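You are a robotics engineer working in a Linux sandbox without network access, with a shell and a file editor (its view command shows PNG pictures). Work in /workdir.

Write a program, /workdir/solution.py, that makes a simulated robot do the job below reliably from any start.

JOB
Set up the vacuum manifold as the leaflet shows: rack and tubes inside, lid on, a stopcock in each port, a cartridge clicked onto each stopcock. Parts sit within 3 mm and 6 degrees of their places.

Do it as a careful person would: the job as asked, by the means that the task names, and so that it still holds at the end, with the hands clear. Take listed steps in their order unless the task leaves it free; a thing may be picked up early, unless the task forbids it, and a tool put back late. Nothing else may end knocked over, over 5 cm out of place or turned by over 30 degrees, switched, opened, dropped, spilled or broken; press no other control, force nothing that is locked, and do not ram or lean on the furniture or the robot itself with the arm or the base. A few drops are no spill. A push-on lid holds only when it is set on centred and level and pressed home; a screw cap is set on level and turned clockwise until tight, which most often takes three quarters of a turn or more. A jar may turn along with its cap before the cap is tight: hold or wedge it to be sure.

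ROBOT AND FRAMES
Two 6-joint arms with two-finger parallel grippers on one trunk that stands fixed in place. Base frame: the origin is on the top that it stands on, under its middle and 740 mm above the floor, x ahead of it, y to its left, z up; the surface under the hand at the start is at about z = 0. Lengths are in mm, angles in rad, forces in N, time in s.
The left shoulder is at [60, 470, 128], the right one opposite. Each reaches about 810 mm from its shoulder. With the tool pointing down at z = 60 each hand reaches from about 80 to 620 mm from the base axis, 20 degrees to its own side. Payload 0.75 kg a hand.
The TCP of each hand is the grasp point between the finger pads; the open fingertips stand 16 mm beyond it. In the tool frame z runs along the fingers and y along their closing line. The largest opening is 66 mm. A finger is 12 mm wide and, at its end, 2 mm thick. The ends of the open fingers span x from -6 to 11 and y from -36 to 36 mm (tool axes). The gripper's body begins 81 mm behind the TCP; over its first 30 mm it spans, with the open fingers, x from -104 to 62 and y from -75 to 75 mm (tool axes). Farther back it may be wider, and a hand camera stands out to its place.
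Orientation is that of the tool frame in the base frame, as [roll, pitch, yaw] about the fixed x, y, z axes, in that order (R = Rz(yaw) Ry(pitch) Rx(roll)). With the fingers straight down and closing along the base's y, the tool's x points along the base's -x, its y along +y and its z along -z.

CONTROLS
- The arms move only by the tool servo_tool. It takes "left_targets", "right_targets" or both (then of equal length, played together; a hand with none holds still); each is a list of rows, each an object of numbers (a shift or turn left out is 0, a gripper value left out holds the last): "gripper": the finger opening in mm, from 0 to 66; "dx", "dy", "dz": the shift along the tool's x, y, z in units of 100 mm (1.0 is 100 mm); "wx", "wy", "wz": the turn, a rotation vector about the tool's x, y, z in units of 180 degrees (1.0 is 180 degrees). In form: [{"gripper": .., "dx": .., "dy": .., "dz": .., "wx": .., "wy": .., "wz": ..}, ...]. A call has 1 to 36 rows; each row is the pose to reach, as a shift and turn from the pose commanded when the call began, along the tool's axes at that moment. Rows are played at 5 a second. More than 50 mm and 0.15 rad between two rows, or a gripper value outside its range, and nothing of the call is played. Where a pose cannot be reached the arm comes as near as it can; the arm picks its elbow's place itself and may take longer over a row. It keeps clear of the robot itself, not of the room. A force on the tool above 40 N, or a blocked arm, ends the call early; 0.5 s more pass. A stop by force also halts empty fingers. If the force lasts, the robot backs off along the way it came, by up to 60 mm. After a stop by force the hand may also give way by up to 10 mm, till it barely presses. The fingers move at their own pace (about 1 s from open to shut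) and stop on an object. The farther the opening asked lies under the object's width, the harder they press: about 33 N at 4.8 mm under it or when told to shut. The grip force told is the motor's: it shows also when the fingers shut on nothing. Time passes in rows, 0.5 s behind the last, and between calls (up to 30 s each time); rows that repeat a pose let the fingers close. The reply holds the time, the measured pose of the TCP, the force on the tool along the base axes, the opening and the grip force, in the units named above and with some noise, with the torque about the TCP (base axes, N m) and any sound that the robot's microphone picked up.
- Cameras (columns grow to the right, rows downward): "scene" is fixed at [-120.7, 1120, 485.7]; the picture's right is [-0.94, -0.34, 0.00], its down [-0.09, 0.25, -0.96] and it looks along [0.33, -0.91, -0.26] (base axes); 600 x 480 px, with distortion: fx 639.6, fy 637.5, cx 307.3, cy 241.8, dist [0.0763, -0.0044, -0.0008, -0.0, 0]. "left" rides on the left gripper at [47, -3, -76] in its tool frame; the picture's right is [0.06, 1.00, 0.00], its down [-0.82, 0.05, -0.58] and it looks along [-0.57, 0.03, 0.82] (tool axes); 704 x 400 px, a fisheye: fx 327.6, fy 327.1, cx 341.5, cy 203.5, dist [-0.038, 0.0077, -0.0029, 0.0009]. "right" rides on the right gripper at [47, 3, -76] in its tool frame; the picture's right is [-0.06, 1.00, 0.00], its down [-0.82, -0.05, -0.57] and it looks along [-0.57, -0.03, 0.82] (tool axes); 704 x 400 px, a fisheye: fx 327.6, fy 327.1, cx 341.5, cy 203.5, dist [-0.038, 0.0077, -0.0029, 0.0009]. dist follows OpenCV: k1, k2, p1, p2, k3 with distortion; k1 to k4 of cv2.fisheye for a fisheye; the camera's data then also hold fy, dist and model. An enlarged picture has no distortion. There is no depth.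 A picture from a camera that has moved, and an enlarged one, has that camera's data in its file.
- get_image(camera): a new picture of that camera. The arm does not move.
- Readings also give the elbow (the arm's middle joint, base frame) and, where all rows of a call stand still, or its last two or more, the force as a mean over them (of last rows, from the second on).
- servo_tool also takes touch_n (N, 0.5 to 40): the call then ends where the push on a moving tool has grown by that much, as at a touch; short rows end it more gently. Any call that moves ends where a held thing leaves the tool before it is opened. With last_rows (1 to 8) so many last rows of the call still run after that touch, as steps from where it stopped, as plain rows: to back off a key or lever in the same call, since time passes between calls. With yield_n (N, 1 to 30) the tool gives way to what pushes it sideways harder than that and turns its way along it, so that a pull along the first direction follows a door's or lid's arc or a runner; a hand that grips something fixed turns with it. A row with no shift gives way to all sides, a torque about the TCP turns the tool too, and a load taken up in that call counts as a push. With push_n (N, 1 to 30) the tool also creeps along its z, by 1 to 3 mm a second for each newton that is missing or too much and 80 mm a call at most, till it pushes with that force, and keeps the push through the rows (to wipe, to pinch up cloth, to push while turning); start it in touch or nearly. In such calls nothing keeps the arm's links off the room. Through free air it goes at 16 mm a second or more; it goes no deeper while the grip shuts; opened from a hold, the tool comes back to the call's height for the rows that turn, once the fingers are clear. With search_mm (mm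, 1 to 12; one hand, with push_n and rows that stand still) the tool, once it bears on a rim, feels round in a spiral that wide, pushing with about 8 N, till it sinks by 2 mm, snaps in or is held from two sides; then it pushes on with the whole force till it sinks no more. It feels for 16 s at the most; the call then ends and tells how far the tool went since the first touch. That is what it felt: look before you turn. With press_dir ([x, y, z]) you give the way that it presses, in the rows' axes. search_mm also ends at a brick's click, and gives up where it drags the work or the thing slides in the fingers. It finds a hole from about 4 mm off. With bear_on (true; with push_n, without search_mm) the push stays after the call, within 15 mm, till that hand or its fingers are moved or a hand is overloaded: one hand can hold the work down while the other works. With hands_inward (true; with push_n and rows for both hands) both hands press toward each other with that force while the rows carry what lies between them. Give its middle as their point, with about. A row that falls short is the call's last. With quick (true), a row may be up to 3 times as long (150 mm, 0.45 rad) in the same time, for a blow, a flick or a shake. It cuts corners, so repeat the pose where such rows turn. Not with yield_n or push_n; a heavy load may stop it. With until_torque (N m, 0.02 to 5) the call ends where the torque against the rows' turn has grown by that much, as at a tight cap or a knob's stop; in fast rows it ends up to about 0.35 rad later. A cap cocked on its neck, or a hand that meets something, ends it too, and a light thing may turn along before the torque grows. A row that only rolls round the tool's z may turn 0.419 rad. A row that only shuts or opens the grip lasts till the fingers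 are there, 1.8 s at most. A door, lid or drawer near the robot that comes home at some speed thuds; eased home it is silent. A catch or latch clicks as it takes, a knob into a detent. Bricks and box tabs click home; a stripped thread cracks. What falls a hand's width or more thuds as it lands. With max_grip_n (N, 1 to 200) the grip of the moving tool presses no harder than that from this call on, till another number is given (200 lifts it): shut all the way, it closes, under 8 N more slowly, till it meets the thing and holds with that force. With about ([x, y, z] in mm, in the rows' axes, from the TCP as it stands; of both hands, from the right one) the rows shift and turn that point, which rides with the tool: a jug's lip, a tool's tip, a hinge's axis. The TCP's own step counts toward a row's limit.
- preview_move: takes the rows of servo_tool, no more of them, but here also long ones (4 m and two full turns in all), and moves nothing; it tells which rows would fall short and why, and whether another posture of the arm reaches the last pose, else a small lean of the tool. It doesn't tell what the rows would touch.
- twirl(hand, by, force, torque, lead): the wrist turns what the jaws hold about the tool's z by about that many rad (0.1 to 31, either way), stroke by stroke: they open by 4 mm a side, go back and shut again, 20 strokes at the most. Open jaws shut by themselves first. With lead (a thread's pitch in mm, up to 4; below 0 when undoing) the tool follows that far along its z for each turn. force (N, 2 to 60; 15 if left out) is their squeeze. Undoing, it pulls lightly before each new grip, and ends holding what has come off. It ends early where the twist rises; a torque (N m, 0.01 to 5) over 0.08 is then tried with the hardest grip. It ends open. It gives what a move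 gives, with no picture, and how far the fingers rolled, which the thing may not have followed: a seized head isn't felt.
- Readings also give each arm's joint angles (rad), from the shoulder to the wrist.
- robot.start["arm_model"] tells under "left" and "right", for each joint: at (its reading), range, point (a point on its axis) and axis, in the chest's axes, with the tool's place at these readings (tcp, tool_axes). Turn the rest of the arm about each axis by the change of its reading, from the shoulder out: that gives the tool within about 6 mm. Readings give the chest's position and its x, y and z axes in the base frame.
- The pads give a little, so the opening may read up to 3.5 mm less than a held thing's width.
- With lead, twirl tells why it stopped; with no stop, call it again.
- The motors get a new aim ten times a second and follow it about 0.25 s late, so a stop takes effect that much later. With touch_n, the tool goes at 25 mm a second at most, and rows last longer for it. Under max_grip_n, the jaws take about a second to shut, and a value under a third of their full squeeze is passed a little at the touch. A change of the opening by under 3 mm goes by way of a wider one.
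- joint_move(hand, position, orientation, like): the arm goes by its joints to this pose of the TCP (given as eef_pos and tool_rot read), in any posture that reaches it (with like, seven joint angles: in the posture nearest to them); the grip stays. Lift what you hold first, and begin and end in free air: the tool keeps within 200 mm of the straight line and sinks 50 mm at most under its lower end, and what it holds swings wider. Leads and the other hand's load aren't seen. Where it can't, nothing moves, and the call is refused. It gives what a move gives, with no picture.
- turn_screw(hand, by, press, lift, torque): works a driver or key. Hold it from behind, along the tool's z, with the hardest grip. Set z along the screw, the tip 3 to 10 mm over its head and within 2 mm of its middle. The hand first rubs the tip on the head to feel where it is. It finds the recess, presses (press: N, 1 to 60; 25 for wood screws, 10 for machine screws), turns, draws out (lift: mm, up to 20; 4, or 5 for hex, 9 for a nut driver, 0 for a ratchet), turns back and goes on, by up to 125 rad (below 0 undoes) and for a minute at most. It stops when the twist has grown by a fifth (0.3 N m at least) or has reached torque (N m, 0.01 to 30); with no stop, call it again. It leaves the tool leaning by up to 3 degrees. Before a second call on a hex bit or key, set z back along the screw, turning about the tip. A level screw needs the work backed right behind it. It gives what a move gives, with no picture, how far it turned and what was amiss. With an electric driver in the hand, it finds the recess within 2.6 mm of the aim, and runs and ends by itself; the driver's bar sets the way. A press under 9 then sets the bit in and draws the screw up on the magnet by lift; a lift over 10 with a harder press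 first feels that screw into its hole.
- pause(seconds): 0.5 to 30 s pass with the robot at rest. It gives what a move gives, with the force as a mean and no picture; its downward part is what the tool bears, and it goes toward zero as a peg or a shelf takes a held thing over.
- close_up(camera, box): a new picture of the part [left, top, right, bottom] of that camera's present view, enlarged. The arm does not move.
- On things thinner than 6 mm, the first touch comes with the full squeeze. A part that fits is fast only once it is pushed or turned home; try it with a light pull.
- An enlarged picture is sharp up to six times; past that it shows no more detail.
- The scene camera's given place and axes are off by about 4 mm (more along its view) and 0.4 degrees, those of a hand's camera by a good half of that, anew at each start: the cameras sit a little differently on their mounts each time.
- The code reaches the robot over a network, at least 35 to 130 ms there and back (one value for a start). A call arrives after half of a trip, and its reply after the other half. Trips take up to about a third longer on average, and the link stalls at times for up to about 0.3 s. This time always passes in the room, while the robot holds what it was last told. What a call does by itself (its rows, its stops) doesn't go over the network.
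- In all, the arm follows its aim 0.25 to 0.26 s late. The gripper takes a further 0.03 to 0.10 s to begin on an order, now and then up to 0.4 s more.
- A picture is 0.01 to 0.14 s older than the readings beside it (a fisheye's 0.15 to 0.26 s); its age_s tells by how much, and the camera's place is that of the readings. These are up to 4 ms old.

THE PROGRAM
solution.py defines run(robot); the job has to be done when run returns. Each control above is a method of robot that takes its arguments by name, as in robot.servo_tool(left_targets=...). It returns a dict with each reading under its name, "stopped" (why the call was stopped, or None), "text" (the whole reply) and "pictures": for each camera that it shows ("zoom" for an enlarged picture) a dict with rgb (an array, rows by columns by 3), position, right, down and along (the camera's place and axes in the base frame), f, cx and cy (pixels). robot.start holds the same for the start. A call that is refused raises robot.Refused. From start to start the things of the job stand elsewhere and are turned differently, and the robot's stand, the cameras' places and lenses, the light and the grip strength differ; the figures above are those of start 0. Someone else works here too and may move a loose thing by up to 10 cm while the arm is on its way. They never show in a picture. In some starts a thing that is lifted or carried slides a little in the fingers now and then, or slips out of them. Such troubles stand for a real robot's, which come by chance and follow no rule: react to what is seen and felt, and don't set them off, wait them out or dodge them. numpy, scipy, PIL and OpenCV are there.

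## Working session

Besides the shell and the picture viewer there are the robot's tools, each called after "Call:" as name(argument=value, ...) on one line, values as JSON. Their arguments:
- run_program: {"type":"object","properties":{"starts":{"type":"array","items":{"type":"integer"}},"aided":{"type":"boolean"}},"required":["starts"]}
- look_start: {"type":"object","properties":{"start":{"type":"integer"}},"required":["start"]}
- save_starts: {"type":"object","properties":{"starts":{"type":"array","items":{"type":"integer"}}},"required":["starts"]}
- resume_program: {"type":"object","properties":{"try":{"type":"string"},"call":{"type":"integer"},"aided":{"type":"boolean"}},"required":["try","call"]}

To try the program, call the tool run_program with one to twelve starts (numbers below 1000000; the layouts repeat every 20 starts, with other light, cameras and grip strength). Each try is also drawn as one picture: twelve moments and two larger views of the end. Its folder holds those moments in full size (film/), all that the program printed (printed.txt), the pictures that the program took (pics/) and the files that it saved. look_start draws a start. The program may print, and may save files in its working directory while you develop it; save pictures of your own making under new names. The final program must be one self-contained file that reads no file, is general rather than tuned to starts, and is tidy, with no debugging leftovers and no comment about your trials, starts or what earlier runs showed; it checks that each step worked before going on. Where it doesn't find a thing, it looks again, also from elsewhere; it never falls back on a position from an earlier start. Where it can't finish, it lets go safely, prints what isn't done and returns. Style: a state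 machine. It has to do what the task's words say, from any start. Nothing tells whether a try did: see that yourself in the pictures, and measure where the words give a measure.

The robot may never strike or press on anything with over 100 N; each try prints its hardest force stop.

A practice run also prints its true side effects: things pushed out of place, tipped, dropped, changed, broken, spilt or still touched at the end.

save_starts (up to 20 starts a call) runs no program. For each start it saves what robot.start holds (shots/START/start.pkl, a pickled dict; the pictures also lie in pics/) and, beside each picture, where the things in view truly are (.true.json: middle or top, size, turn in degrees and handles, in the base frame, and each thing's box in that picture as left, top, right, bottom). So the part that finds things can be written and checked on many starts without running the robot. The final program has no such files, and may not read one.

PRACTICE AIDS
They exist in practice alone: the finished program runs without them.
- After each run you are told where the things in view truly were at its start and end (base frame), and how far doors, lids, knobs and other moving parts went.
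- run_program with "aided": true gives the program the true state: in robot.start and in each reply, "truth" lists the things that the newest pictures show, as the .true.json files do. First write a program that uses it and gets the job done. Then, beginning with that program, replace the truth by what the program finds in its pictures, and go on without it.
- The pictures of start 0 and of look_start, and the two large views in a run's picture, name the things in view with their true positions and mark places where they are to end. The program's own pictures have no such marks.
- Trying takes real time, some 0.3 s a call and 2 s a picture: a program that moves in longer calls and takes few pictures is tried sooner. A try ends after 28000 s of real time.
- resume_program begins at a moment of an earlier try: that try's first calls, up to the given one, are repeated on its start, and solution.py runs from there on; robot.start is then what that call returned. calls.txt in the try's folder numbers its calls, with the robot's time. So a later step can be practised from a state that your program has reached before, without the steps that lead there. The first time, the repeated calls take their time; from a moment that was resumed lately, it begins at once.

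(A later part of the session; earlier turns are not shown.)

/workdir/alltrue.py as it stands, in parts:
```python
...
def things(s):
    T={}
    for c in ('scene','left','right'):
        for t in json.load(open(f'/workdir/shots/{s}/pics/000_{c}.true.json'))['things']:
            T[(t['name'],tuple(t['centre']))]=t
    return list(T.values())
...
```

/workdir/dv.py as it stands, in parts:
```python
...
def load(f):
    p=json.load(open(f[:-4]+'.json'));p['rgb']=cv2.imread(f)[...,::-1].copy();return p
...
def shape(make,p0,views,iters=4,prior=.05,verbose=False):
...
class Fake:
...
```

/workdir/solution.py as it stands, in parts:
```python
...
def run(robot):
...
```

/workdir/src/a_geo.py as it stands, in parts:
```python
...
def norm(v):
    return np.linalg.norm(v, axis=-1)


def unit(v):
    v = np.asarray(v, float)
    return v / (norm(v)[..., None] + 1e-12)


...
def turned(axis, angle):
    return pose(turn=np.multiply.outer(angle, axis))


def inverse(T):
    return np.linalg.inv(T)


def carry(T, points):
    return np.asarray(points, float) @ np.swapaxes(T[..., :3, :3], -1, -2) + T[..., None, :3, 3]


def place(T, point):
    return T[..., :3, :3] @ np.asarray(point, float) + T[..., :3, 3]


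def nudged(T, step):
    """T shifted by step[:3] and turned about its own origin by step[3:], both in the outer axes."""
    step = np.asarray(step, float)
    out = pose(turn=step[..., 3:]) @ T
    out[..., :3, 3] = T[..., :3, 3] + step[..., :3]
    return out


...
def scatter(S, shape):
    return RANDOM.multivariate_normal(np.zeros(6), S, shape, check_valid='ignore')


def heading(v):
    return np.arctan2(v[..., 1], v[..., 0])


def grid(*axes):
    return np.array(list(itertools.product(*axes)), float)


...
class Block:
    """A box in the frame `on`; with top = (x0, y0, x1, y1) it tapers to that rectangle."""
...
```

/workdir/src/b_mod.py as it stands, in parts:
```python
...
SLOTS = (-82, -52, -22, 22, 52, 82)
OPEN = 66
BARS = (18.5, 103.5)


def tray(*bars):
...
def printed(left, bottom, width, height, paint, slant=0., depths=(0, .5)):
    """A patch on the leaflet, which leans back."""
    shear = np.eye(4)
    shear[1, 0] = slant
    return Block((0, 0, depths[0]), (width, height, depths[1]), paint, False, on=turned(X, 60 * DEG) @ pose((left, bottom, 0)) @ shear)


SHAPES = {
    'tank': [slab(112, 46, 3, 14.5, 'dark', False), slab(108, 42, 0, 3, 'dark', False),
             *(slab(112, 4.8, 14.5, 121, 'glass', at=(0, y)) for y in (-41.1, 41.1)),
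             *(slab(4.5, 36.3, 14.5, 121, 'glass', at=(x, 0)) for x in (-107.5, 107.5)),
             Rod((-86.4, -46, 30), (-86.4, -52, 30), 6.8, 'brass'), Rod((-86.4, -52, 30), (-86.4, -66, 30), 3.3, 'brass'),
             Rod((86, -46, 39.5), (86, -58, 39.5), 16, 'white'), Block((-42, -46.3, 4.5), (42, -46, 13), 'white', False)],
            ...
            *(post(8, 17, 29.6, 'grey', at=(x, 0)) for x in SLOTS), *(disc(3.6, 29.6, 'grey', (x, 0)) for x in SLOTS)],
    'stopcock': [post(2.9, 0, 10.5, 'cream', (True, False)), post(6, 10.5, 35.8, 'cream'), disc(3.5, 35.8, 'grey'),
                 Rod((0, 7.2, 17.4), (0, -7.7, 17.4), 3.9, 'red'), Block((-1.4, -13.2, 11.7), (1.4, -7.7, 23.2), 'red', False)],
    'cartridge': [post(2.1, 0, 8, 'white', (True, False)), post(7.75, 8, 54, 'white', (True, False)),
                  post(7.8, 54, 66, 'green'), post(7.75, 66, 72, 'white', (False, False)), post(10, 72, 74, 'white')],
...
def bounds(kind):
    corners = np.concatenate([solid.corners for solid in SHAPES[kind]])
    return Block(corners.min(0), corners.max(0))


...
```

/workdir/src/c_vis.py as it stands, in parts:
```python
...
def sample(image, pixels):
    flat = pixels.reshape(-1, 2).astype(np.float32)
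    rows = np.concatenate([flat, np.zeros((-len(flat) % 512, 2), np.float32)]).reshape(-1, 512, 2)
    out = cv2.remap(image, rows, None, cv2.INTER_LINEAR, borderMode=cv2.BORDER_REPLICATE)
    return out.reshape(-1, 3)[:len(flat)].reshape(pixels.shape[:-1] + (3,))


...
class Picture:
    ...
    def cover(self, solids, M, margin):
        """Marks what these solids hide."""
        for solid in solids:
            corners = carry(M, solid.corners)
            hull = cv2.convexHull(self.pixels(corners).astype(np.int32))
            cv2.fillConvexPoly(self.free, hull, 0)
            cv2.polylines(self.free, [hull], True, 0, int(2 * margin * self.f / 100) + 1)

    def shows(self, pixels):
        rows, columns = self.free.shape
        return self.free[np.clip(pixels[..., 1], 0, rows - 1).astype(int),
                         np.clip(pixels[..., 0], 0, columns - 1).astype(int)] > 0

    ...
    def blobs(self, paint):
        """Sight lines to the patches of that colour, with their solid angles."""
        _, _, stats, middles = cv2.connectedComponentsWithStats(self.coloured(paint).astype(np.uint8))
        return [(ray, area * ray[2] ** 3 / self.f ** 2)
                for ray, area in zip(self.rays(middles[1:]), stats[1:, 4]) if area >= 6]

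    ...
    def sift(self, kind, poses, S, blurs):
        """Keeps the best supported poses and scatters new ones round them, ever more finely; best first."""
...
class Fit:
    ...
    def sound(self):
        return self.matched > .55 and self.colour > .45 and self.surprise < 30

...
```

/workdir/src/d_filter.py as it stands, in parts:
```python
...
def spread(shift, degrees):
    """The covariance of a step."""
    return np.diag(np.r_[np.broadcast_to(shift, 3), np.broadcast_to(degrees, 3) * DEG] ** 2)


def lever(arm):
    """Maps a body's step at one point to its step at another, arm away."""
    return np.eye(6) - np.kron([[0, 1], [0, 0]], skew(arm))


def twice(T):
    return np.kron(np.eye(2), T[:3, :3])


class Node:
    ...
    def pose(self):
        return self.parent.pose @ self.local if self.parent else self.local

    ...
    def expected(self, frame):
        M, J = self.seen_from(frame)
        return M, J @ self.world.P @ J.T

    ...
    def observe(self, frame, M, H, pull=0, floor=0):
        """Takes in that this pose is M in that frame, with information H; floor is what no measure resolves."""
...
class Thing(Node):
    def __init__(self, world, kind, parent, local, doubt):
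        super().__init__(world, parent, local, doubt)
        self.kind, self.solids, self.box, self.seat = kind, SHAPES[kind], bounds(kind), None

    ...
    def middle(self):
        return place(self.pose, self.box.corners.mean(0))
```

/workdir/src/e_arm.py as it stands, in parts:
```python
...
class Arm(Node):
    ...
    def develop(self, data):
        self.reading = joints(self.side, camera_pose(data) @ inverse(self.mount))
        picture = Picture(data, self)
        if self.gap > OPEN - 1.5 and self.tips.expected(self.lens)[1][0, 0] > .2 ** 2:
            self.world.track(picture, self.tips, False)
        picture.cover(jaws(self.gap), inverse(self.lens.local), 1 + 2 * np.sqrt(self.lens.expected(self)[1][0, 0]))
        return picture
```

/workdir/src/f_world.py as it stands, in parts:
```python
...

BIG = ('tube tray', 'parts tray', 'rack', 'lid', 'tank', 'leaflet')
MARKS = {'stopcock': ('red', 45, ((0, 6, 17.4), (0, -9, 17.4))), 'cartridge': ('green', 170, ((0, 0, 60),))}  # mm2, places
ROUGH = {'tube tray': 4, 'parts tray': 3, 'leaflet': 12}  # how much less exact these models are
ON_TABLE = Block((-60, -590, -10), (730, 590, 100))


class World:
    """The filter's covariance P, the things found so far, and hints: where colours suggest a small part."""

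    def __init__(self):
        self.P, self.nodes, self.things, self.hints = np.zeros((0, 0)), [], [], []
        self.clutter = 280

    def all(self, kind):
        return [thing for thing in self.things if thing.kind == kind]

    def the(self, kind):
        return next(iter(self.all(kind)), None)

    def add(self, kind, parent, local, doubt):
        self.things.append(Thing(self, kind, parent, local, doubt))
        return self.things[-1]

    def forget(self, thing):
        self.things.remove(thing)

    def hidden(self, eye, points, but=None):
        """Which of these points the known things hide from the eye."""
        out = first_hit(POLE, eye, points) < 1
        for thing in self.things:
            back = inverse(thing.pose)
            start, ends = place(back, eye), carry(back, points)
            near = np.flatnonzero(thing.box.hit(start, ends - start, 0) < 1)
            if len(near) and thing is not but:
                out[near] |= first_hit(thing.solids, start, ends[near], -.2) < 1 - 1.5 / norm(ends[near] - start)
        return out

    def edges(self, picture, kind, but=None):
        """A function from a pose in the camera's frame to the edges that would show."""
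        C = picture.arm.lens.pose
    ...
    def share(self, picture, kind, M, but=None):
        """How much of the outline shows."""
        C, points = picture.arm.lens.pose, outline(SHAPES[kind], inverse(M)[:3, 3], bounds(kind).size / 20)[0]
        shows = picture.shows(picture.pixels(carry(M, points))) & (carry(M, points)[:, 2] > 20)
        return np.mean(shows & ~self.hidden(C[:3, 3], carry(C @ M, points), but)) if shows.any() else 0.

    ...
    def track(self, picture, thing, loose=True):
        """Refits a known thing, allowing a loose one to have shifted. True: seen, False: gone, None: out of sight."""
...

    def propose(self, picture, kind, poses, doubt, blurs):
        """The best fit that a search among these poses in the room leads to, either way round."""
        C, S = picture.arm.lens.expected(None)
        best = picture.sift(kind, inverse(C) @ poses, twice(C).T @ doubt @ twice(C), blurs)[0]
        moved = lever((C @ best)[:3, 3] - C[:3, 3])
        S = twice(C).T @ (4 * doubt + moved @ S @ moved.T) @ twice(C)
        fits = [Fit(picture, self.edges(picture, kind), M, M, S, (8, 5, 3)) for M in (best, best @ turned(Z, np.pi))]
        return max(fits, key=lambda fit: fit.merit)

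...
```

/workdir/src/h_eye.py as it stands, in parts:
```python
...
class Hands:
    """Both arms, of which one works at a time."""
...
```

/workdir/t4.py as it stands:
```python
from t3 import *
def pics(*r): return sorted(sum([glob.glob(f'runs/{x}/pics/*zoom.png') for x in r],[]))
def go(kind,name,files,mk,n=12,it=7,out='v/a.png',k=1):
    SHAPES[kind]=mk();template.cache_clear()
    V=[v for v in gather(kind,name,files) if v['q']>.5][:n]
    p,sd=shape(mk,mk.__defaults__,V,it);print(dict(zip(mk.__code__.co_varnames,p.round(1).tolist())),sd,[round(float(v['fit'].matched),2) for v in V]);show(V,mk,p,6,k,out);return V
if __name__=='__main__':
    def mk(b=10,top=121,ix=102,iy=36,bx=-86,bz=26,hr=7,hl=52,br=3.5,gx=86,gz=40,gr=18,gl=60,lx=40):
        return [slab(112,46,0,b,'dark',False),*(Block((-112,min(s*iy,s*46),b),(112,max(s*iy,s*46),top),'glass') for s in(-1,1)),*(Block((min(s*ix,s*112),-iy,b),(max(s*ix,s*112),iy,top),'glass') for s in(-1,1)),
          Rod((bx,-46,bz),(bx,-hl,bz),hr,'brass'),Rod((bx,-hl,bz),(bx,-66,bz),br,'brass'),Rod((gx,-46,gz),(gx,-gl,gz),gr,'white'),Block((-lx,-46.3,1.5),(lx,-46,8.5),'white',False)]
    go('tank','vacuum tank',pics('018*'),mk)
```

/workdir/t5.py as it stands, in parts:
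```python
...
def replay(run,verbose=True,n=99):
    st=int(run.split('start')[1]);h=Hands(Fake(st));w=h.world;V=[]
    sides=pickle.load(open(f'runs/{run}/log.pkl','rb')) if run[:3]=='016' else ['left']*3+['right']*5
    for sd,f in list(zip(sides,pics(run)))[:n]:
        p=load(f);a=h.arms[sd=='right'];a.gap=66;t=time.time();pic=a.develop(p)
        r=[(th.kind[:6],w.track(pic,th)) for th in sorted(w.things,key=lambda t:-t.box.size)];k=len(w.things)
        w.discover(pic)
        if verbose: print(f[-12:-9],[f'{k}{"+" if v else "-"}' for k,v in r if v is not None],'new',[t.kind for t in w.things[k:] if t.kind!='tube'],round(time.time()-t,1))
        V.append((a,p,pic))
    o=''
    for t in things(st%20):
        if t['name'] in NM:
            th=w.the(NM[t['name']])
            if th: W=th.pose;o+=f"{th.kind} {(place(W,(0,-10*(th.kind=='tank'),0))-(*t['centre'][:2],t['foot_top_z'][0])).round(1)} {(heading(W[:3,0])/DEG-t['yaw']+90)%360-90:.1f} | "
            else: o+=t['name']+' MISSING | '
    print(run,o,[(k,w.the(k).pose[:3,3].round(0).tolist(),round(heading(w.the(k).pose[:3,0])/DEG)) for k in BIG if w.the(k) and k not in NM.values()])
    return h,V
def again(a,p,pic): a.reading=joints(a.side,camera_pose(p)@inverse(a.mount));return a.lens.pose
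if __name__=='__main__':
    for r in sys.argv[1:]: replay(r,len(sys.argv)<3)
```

View /workdir/v/a.png

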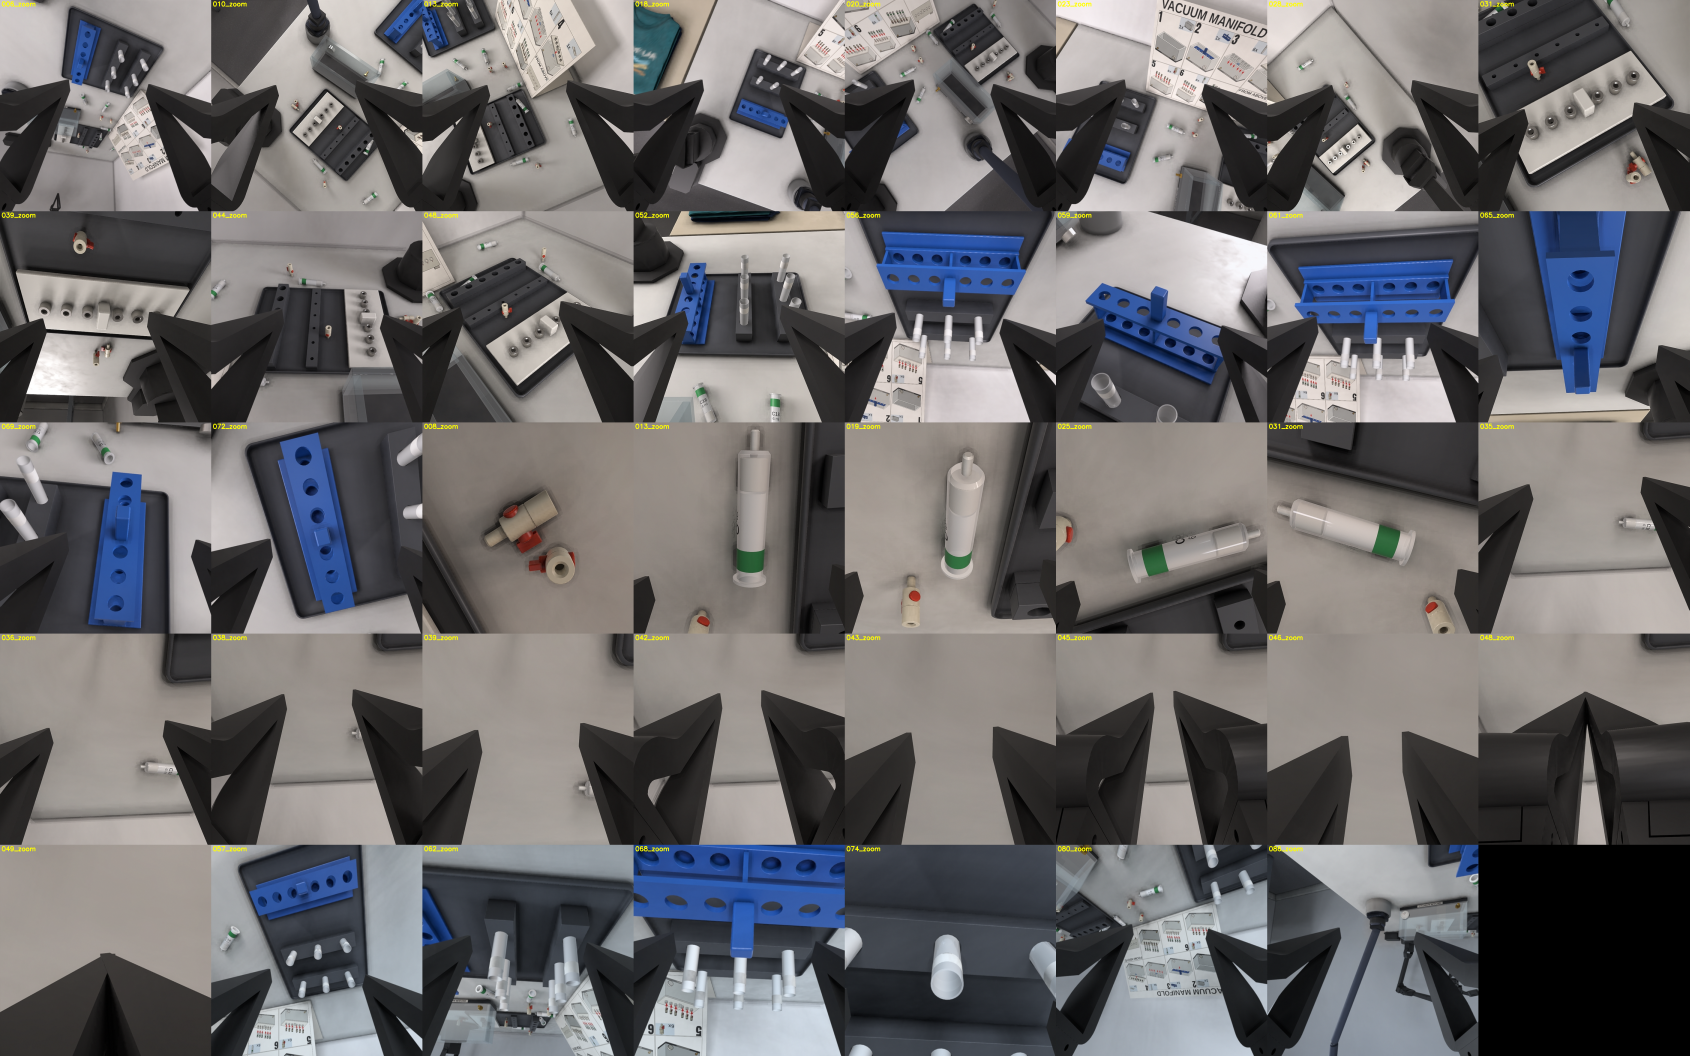

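```bash
cd /workdir; python3 - <<'E'
import re
s=open('src/f_world.py').read()
head=s[:s.index('BIG = (')]
body='''BIG = ('tube tray', 'parts tray', 'rack', 'lid', 'tank', 'leaflet')
MARKS = {'stopcock': ('red', 45, ((0, 6, 17.4), (0, -10, 17.4))), 'cartridge': ('green', 170, ((0, 0, 60),))}  # mm2, places
ROUND = ('tube', 'cartridge')
ROUGH = {'tube tray': 4, 'parts tray': 3, 'leaflet': 12}  # how much less exact these models are
DOTS = np.array([(u + scale * x, v - .27 * scale * x, 0, red) for x in SLOTS for u, v, scale, red in (  # on the leaflet
    (54.5, 194, .335, 1), (-151, 79, .326, 1), (-48.5, 80, .262, 1), (-48.5, 92.5, .262, -1), (53, 109, .33, -1))])
ON_TABLE = Block((-60, -590, -10), (730, 590, 100))


def meet(eye, rays, height):
    """Where falling sight lines come to that height."""
    return eye + rays * ((height - eye[2]) / np.minimum(rays[..., 2], -.01))[..., None]


def resting(kind, n):
    """Random poses over the origin in which a small part stands or lies, on the table or on something low."""
    spin, yaw = RANDOM.uniform(-np.pi, np.pi, (2, n))
    tilt = np.where(RANDOM.random(n) < (.1 if kind in ROUND else .4), 0, RANDOM.normal(90, 11, n)) * DEG
    T = turned(Z, yaw) @ turned(Y, tilt) @ turned(Z, spin)
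    corners = np.concatenate([solid.corners for solid in SHAPES[kind]])
    T[:, 2, 3] = RANDOM.choice([0, 0, 0, 4, 4, 11, 18, 32], n) - (T[:, 2, :3] @ corners.T).min(1)
    return T


def loosely(kind, T, shift, degrees):
    """The covariance of a step that takes a part at T about its middle; a round part's spin is left out."""
    moved = twice(T) @ lever(-bounds(kind).corners.mean(0))
    return moved @ spread(shift, (degrees, degrees, degrees * (kind not in ROUND))) @ moved.T


def resolution(thing, M):
    """The covariance of what one picture cannot tell about a pose in the camera's frame."""
    size, distance, ray = thing.box.size, norm(M[:3, 3]), unit(M[:3, 3])
    R = spread(.08 + distance / 1800, 14 / size + distance / 5000)
    R[:3, :3] += np.outer(ray, ray) * (distance * (.1 / size + .002)) ** 2
    return R * ROUGH.get(thing.kind, 1) ** 2


'''
cls=s[s.index('class World'):s.index('    def propose')]
cls+='''    def update(self, picture, kinds=None):
        """Refits the things in the picture, the best known first, and spots new ones; returns those seen."""
        lens, seen = picture.arm.lens, []
        for thing in sorted(self.things, key=lambda thing: (thing.parent is not picture.arm, -thing.box.size)):
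            if kinds is None or thing.kind in kinds:
                found = self.track(picture, thing)
                if found:
                    seen.append(thing)
                thing.misses = 0 if found else thing.misses + (found is False)
        return seen + self.spot(picture)

    def propose(self, picture, kind, poses, doubt, blurs):
        """The best fit that a search among these poses in the room leads to, either way round."""
        C, S = picture.arm.lens.expected(None)
        best = picture.sift(kind, inverse(C) @ poses, twice(C).T @ doubt @ twice(C), blurs)[0]
        moved = lever((C @ best)[:3, 3] - C[:3, 3])
        S = twice(C).T @ (4 * doubt + moved @ S @ moved.T) @ twice(C)
        fits = [Fit(picture, self.edges(picture, kind), M, M, S, (8, 5, 3)) for M in (best, best @ turned(Z, np.pi))]
        return max(fits, key=lambda fit: fit.merit)

    def discover(self, picture):
        """Searches the picture for the big things that are still missing; they stand upright."""
        for kind in BIG[:-1]:
            if self.the(kind):
                continue
            C, free = picture.arm.lens.pose, picture.free.copy()
            for thing in self.things:
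                if 'tray' in thing.kind and kind not in ('rack', 'lid'):
                    picture.cover(thing.solids[:1], inverse(C) @ thing.pose, 1)
            pixels = RANDOM.uniform(0, free.shape[::-1], (16000, 2))
            places = meet(C[:3, 3], picture.rays(pixels[picture.shows(pixels)]) @ C[:3, :3].T, 0)
            places = places[ON_TABLE.distance(places) < 0]
            if len(places) > 500:
                poses = pose(places, np.outer(RANDOM.uniform(-np.pi, np.pi, len(places)), Z))
                fit = self.propose(picture, kind, poses, spread((10, 10, 5), (1.5, 1.5, 6)), (12, 12, 8, 5, 3, 2))
                if 'tray' in kind:
                    other = 'tube tray' if kind == 'parts tray' else 'parts tray'
                    rival = self.propose(picture, other, np.array([C @ fit.M]), spread(2, .3), (2, 2))
                    kind, fit = max((kind, fit), (other, rival), key=lambda pair: pair[1].merit)
                if fit.sound() and self.share(picture, kind, fit.M) > .65 and not self.the(kind):
                    self.adopt(picture, kind, fit)
            picture.free = free
        if not self.the('leaflet'):
            self.find_leaflet(picture)

    def find_leaflet(self, picture):
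        """Its edges are faint, but its drawings show rows of red handles and green bands."""
        C, dots = picture.arm.lens.pose, carry(LEAN, DOTS[:, :3])
        tint = picture.levels[0] / (picture.levels[0][..., :1] + 15)
        tint = (cv2.GaussianBlur(tint, (0, 0), 1) - cv2.GaussianBlur(tint, (0, 0), 7)) * picture.free[..., None]
        peaks = np.argwhere((tint == cv2.dilate(tint, np.ones((5, 5))))[..., 1] & (tint[..., 1] > .06))
        rays = picture.rays(peaks[np.argsort(-tint[(*peaks.T, 1)])[:80], ::-1]) @ C[:3, :3].T
        turns = turned(Z, np.arange(0, 360, 4) * DEG)
        poses = np.concatenate([pose(meet(C[:3, 3], rays, dot[2]))[:, None] @ turns @ pose(-dot) for dot in dots[10:13]])
        poses = poses[ON_TABLE.distance(poses[:, 0, :3, 3]) < 30].reshape(-1, 4, 4)
        if not len(poses):
            return
        for reach in (6, 4, 2, 1, 0):
            at = picture.pixels(carry(inverse(C) @ poses, dots))
            score = (np.tanh(sample(tint, at)[..., 1] * DOTS[:, 3] / .06) * picture.shows(at)).sum(1)
            best = poses[np.argsort(-score)[:20]]
            steps = scatter(spread(reach, (reach / 5, reach / 5, reach / 3)), (60, len(best)))
            poses = np.r_[best, nudged(best + np.zeros((60, 1, 1, 1)), steps).reshape(-1, 4, 4)]
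        if score.max() > max(19, .8 * picture.shows(at[score.argmax()]).sum()):
            M = inverse(C) @ best[0]
            S = twice(C).T @ loosely('leaflet', best[0], 6, 2) @ twice(C)
            self.adopt(picture, 'leaflet', Fit(picture, self.edges(picture, 'leaflet'), M, M, S, (8, 5, 3)))

    def adopt(self, picture, kind, fit):
        """Adds a big thing, on the table or on the tray under it."""
        lens = picture.arm.lens
        W = lens.pose @ fit.M
        raised = kind in ('rack', 'lid')
        level = pose((*W[:2, 3], 2 * raised), heading(W[:3, 0]) * Z)
        thing = self.add(kind, None, level, spread((30, 30, .2 + 2 * raised), (.05 + .5 * raised,) * 2 + (20,)))
        thing.observe(lens, fit.M, fit.H, fit.pull, resolution(thing, fit.M))
        if kind == 'tube tray':
            for x, y in grid(BARS, (-62, 0, 62)):
                self.add('tube', thing, pose((x, y, 4)), spread((1, 1, .5), (1, 1, 0)))

    def explains(self, eye, ray, kind):
        """Whether a patch of that kind's colour on this sight line may be on a known thing."""
        for thing in self.things:
            back = inverse(thing.pose)
            if thing.kind == kind and not thing.misses:
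                if norm(np.cross(carry(thing.pose, MARKS[kind][2]) - eye, ray)).min() < 8 + norm(thing.middle - eye) / 60:
                    return True
            elif thing.kind == 'leaflet' or thing.kind == 'tank':
                solid = thing.solids[0 if thing.kind == 'leaflet' else -2]
                if np.isfinite(solid.hit(place(back, eye), ray[None] @ back[:3, :3].T, -2)):
                    return True
        return False

    def spot(self, picture):
        """Makes small parts of the unexplained coloured patches that show sharply enough, and hints of the rest."""
        lens, found = picture.arm.lens, []
        eye, back = lens.pose[:3, 3], inverse(lens.pose)
        self.hints = [(kind, at) for kind, at in self.hints
                      if not picture.shows(picture.pixels(place(back, at))) or self.hidden(eye, at[None])[0]]
        for kind, (paint, area, marks) in MARKS.items():
            for ray, size in sorted(picture.blobs(paint), key=lambda blob: -blob[1])[:40]:
                ray = back[:3, :3].T @ ray
                at = meet(eye, ray, 15)
                if ON_TABLE.distance(at[None]) > 0 or not .15 < size * norm(at - eye) ** 2 / area < 4 or self.explains(eye, ray, kind):
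                    continue
                if norm(at - eye) / picture.f < .42 and self.identify(picture, kind, ray):
                    found.append(self.things[-1])
                elif all(other != kind or norm(place - at) > 15 for other, place in self.hints):
                    self.hints.append((kind, at))
        return found

    def identify(self, picture, kind, ray):
        """Adds the small part whose coloured mark lies on this sight line, if its shape fits there."""
        lens, marks = picture.arm.lens, MARKS[kind][2]
        poses = resting(kind, 4000)
        at = carry(poses, marks)[np.arange(4000), np.arange(4000) % len(marks)]
        poses[:, :3, 3] += meet(lens.pose[:3, 3], ray, at[:, 2]) - at
        back = inverse(lens.pose)
        poses = picture.sift(kind, back @ poses, spread((1.5, 1.5, 4), 5), (2.5, 2.5, 1.6, 1, .6))[:60:20]
        fit = max((Fit(picture, self.edges(picture, kind), M, M, loosely(kind, M, 5, 8), (9, 6, 4, 3)) for M in poses),
                  key=lambda fit: fit.merit)
        W = lens.pose @ fit.M
        if not fit.sound() or self.share(picture, kind, fit.M) < .6:
            return False
        thing = self.add(kind, None, W, loosely(kind, W, 30, 30))
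        thing.observe(lens, fit.M, fit.H, fit.pull, resolution(thing, fit.M))
        return True
'''
cls=cls.replace("norm(place - at) > 15 for other, place in self.hints","norm(spot - at) > 15 for other, spot in self.hints")
cls=cls.replace("        lens, seen = picture.arm.lens, []\n        for thing in sorted","        seen = []\n        for thing in sorted")
open('src/f_world.py','w').write(head+body+cls)
s=open('src/b_mod.py').read()
s=s.replace("BARS = (18.5, 103.5)\n","BARS = (18.5, 103.5)\nLEAN = turned(X, 60 * DEG)  # the leaflet's\n").replace("on=turned(X, 60 * DEG) @ pose","on=LEAN @ pose").replace("A patch on the leaflet, which leans back.","A patch on the leaflet.")
open('src/b_mod.py','w').write(s)
s=open('src/d_filter.py').read()
s=s.replace("self.kind, self.solids, self.box, self.seat = kind, SHAPES[kind], bounds(kind), None","self.kind, self.solids, self.box = kind, SHAPES[kind], bounds(kind)\n        self.seat, self.misses = None, 0")
open('src/d_filter.py','w').write(s)
E
cat > t6.py <<'E'
from t5 import *
def replay(run,n=99,out=None):
    st=int(run.split('start')[1]);h=Hands(Fake(st));w=h.world;V=[]
    sides=pickle.load(open(f'runs/{run}/log.pkl','rb')) if run[:3]=='016' else ['left']*3+['right']*5
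    o=''
    for sd,f in list(zip(sides,pics(run)))[:n]:
        p=load(f);a=h.arms[sd=='right'];a.gap=66;t=time.time();pic=a.develop(p);k=len(w.things)
        seen=w.update(pic,BIG);w.discover(pic)
        L=w.the('leaflet')
        o+=f"{f[-12:-9]} new {[t.kind[:6] for t in w.things[k:] if t.kind!='tube']} h{len(w.hints)} "+(f"L{'+' if L in seen else '-'}{L.pose[:2,3].round(0)}{heading(L.pose[:3,0])/DEG:.0f}" if L else '')+f' {time.time()-t:.1f}s | '
        V.append((a,p,pic))
    print(run,o.replace("'",""));T=things(st%20)
    for kind,nm in (('stopcock','stopcock'),('cartridge','extraction cartridge')):
        print('  ',kind,'hints',[at[:2].round().astype(int).tolist() for k,at in w.hints if k==kind],'things',[t.middle.round().astype(int).tolist() for t in w.all(kind)],'true',[[int(x) for x in t['centre'][:2]] for t in T if t['name']==nm])
    return h,V
if __name__=='__main__':
    for r in sys.argv[1:]: replay(r,8)
E
python3 t6.py 016_start42 016_start44 011_start40 011_start46 011_start48 011_start52 011_start55 011_start58
```

```text
016_start42 006 new [tube t, parts , rack] h5  9.8s | 010 new [lid] h10  2.1s | 013 new [leafle] h18 L-[530.  -2.]-90 1.6s | 018 new [] h18 L+[529.  -4.]-90 1.8s | 020 new [tank] h20 L+[530.  -3.]-90 2.1s | 023 new [] h19 L+[530.  -3.]-90 1.4s | 028 new [] h17 L-[530.  -3.]-90 1.1s | 031 new [] h18 L-[530.  -4.]-90 1.1s | 
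   stopcock hints [[702, -78], [687, 75], [678, 32], [690, 92], [682, 49], [694, 110], [675, 16], [424, -27], [478, -34], [137, -292], [336, -256], [340, -239], [120, -281]] things [] true [[482, -42], [420, -30], [138, -303], [131, -284], [332, -249], [447, -467]]
   cartridge hints [[505, -138], [418, 61], [403, -430], [632, -365], [492, -248]] things [] true [[416, 39]]
016_start44 008 new [tube t, parts , rack, tank] h6  4.1s | 013 new [lid, leafle] h18 L-[534.   5.]-90 2.3s | 015 new [] h17 L+[535.   6.]-90 1.1s | 020 new [] h16 L-[535.   4.]-90 0.9s | 025 new [] h17 L-[533.   0.]-90 0.8s | 029 new [] h14 L+[533.  -2.]-90 0.8s | 033 new [] h15 L-[532.  -3.]-90 0.4s | 037 new [] h15 L-[532.  -3.]-90 1.9s | 
   stopcock hints [[610, 71], [617, 96], [623, 117], [605, 170], [403, -294], [112, -136], [540, -398], [519, -393], [314, -160]] things [] true [[120, -135], [531, -397], [411, -96], [487, -26], [406, -301], [322, -156]]
   cartridge hints [[221, -104], [412, -231], [510, -81], [369, -408], [446, -493], [539, -366]] things [] true [[405, -242]]
011_start40 007 new [tube t, rack, tank] h10  2.9s | 010 new [parts , lid] h15  2.3s | 012 new [leafle] h22 L-[485.  14.]-90 1.1s | 016 new [] h24 L+[487.  18.]-90 1.3s | 019 new [] h20 L-[485.  16.]-90 0.8s | 021 new [] h20 L+[485.  16.]-90 1.0s | 024 new [] h21 L+[485.  16.]-90 0.6s | 026 new [] h20 L+[485.  16.]-90 0.6s | 
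   stopcock hints [[630, -51], [560, 94], [535, 179], [531, 158], [525, 123], [528, 143], [534, 55], [527, 20], [199, -95], [434, 66], [431, 85], [569, -378], [407, -459], [452, -20]] things [] true [[430, 72], [405, -465], [454, -10], [568, -374], [191, -94], [445, -149]]
   cartridge hints [[361, -219], [65, -91], [354, -433], [524, -316], [55, -247], [445, -71]] things [] true [[49, -107]]
011_start46 007 new [rack] h1  2.5s | 010 new [tube t, parts ] h7  3.0s | 012 new [leafle] h13 L-[595. -43.]-89 1.7s | 016 new [lid] h17 L-[589. -51.]-90 1.9s | 019 new [] h16 L-[584. -56.]-90 0.8s | 021 new [tank] h18 L+[582. -56.]-90 1.2s | 024 new [] h17 L-[582. -56.]-90 0.4s | 026 new [] h19 L+[582. -56.]-90 0.7s | 
   stopcock hints [[694, 24], [657, 114], [652, 94], [644, 60], [657, -18], [652, -36], [648, -51], [361, -156], [468, -517], [504, -549], [560, -462], [232, -307], [200, -274], [219, -320]] things [] true [[361, -151], [226, -312], [467, -519], [195, -265], [502, -539], [563, -460]]
   cartridge hints [[276, -174], [323, -146], [443, -415], [389, -527], [612, -352]] things [] true [[322, -122]]
011_start48 008 new [tube t, rack] h4  2.9s | 010 new [parts , lid, tank] h16  2.8s | 013 new [leafle] h18 L-[576. -58.]-90 1.4s | 017 new [] h16 L-[580. -55.]-90 1.2s | 019 new [] h18 L-[582. -52.]-89 1.1s | 021 new [] h19 L+[584. -49.]-89 1.0s | 024 new [] h20 L-[584. -49.]-89 0.5s | 027 new [] h20 L+[585. -49.]-89 0.8s | 
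   stopcock hints [[676, 5], [638, 86], [627, 43], [632, 62], [640, -28], [635, -42], [631, -60], [383, -198], [327, -179], [167, -279], [241, 52], [462, -414], [479, -308], [459, -397]] things [] true [[456, -411], [166, -278], [315, -181], [247, 52], [376, -199], [474, -317]]
   cartridge hints [[215, -267], [580, -389], [545, -339], [596, -563], [518, -136], [445, -172]] things [] true [[540, -323]]
011_start52 007 new [tube t, rack] h6  3.2s | 010 new [parts , tank] h16  2.3s | 012 new [leafle] h21 L-[518.  30.]-89 1.5s | 016 new [lid] h23 L+[514.  30.]-90 1.8s | 019 new [] h18 L-[515.  31.]-89 1.2s | 021 new [] h17 L+[514.  30.]-90 1.0s | 024 new [] h17 L-[514.  30.]-90 0.7s | 026 new [] h20 L+[515.  30.]-90 0.5s | 
   stopcock hints [[601, 114], [684, -26], [568, 186], [563, 161], [570, 65], [559, 141], [565, 38], [389, -159], [400, -404], [94, -284], [568, -526], [510, -346], [557, -539], [259, -507]] things [] true [[561, -531], [518, -344], [395, -164], [403, -411], [97, -283], [256, -502]]
   cartridge hints [[309, -298], [394, -308], [328, -287], [487, -271], [680, -439], [439, -55]] things [] true [[316, -323]]
011_start55 007 new [tube t, rack] h5  3.5s | 010 new [parts , tank] h14  2.7s | 012 new [lid, leafle] h18 L-[584. -59.]-90 0.9s | 016 new [] h18 L-[582. -60.]-90 0.8s | 019 new [] h19 L-[580. -61.]-91 0.4s | 021 new [] h17 L+[581. -56.]-90 0.6s | 024 new [] h16 L-[581. -56.]-90 0.5s | 026 new [] h19 L+[581. -56.]-90 0.7s | 
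   stopcock hints [[649, 96], [638, 52], [684, 4], [643, 76], [646, -36], [641, -54], [369, -385], [487, -516], [534, -539], [669, -332], [404, -57], [477, -262], [479, -241]] things [] true [[530, -542], [365, -379], [474, -252], [406, -56], [669, -334], [488, -508]]
   cartridge hints [[343, -280], [469, -289], [126, -254], [611, -358], [531, -364], [466, -24]] things [] true [[476, -41]]
011_start58 007 new [tube t, rack, tank] h4  3.7s | 010 new [parts ] h18  2.5s | 012 new [leafle] h11 L-[434. -13.]-90 1.7s | 016 new [lid] h15 L+[435. -10.]-90 1.9s | 019 new [] h12 L-[434. -11.]-91 0.8s | 021 new [] h13 L+[434. -11.]-91 1.0s | 024 new [] h13 L+[435. -11.]-91 1.2s | 026 new [] h11 L+[435. -10.]-91 1.2s | 
   stopcock hints [[556, -89], [402, -250], [323, 71], [322, -26], [558, -282], [10, -300]] things [] true [[556, -276], [327, -25], [324, 60], [347, -523], [395, -249], [7, -294]]
   cartridge hints [[236, -287], [331, -128], [257, -469], [287, -334], [375, -347]] things [] true [[290, -358]]
```

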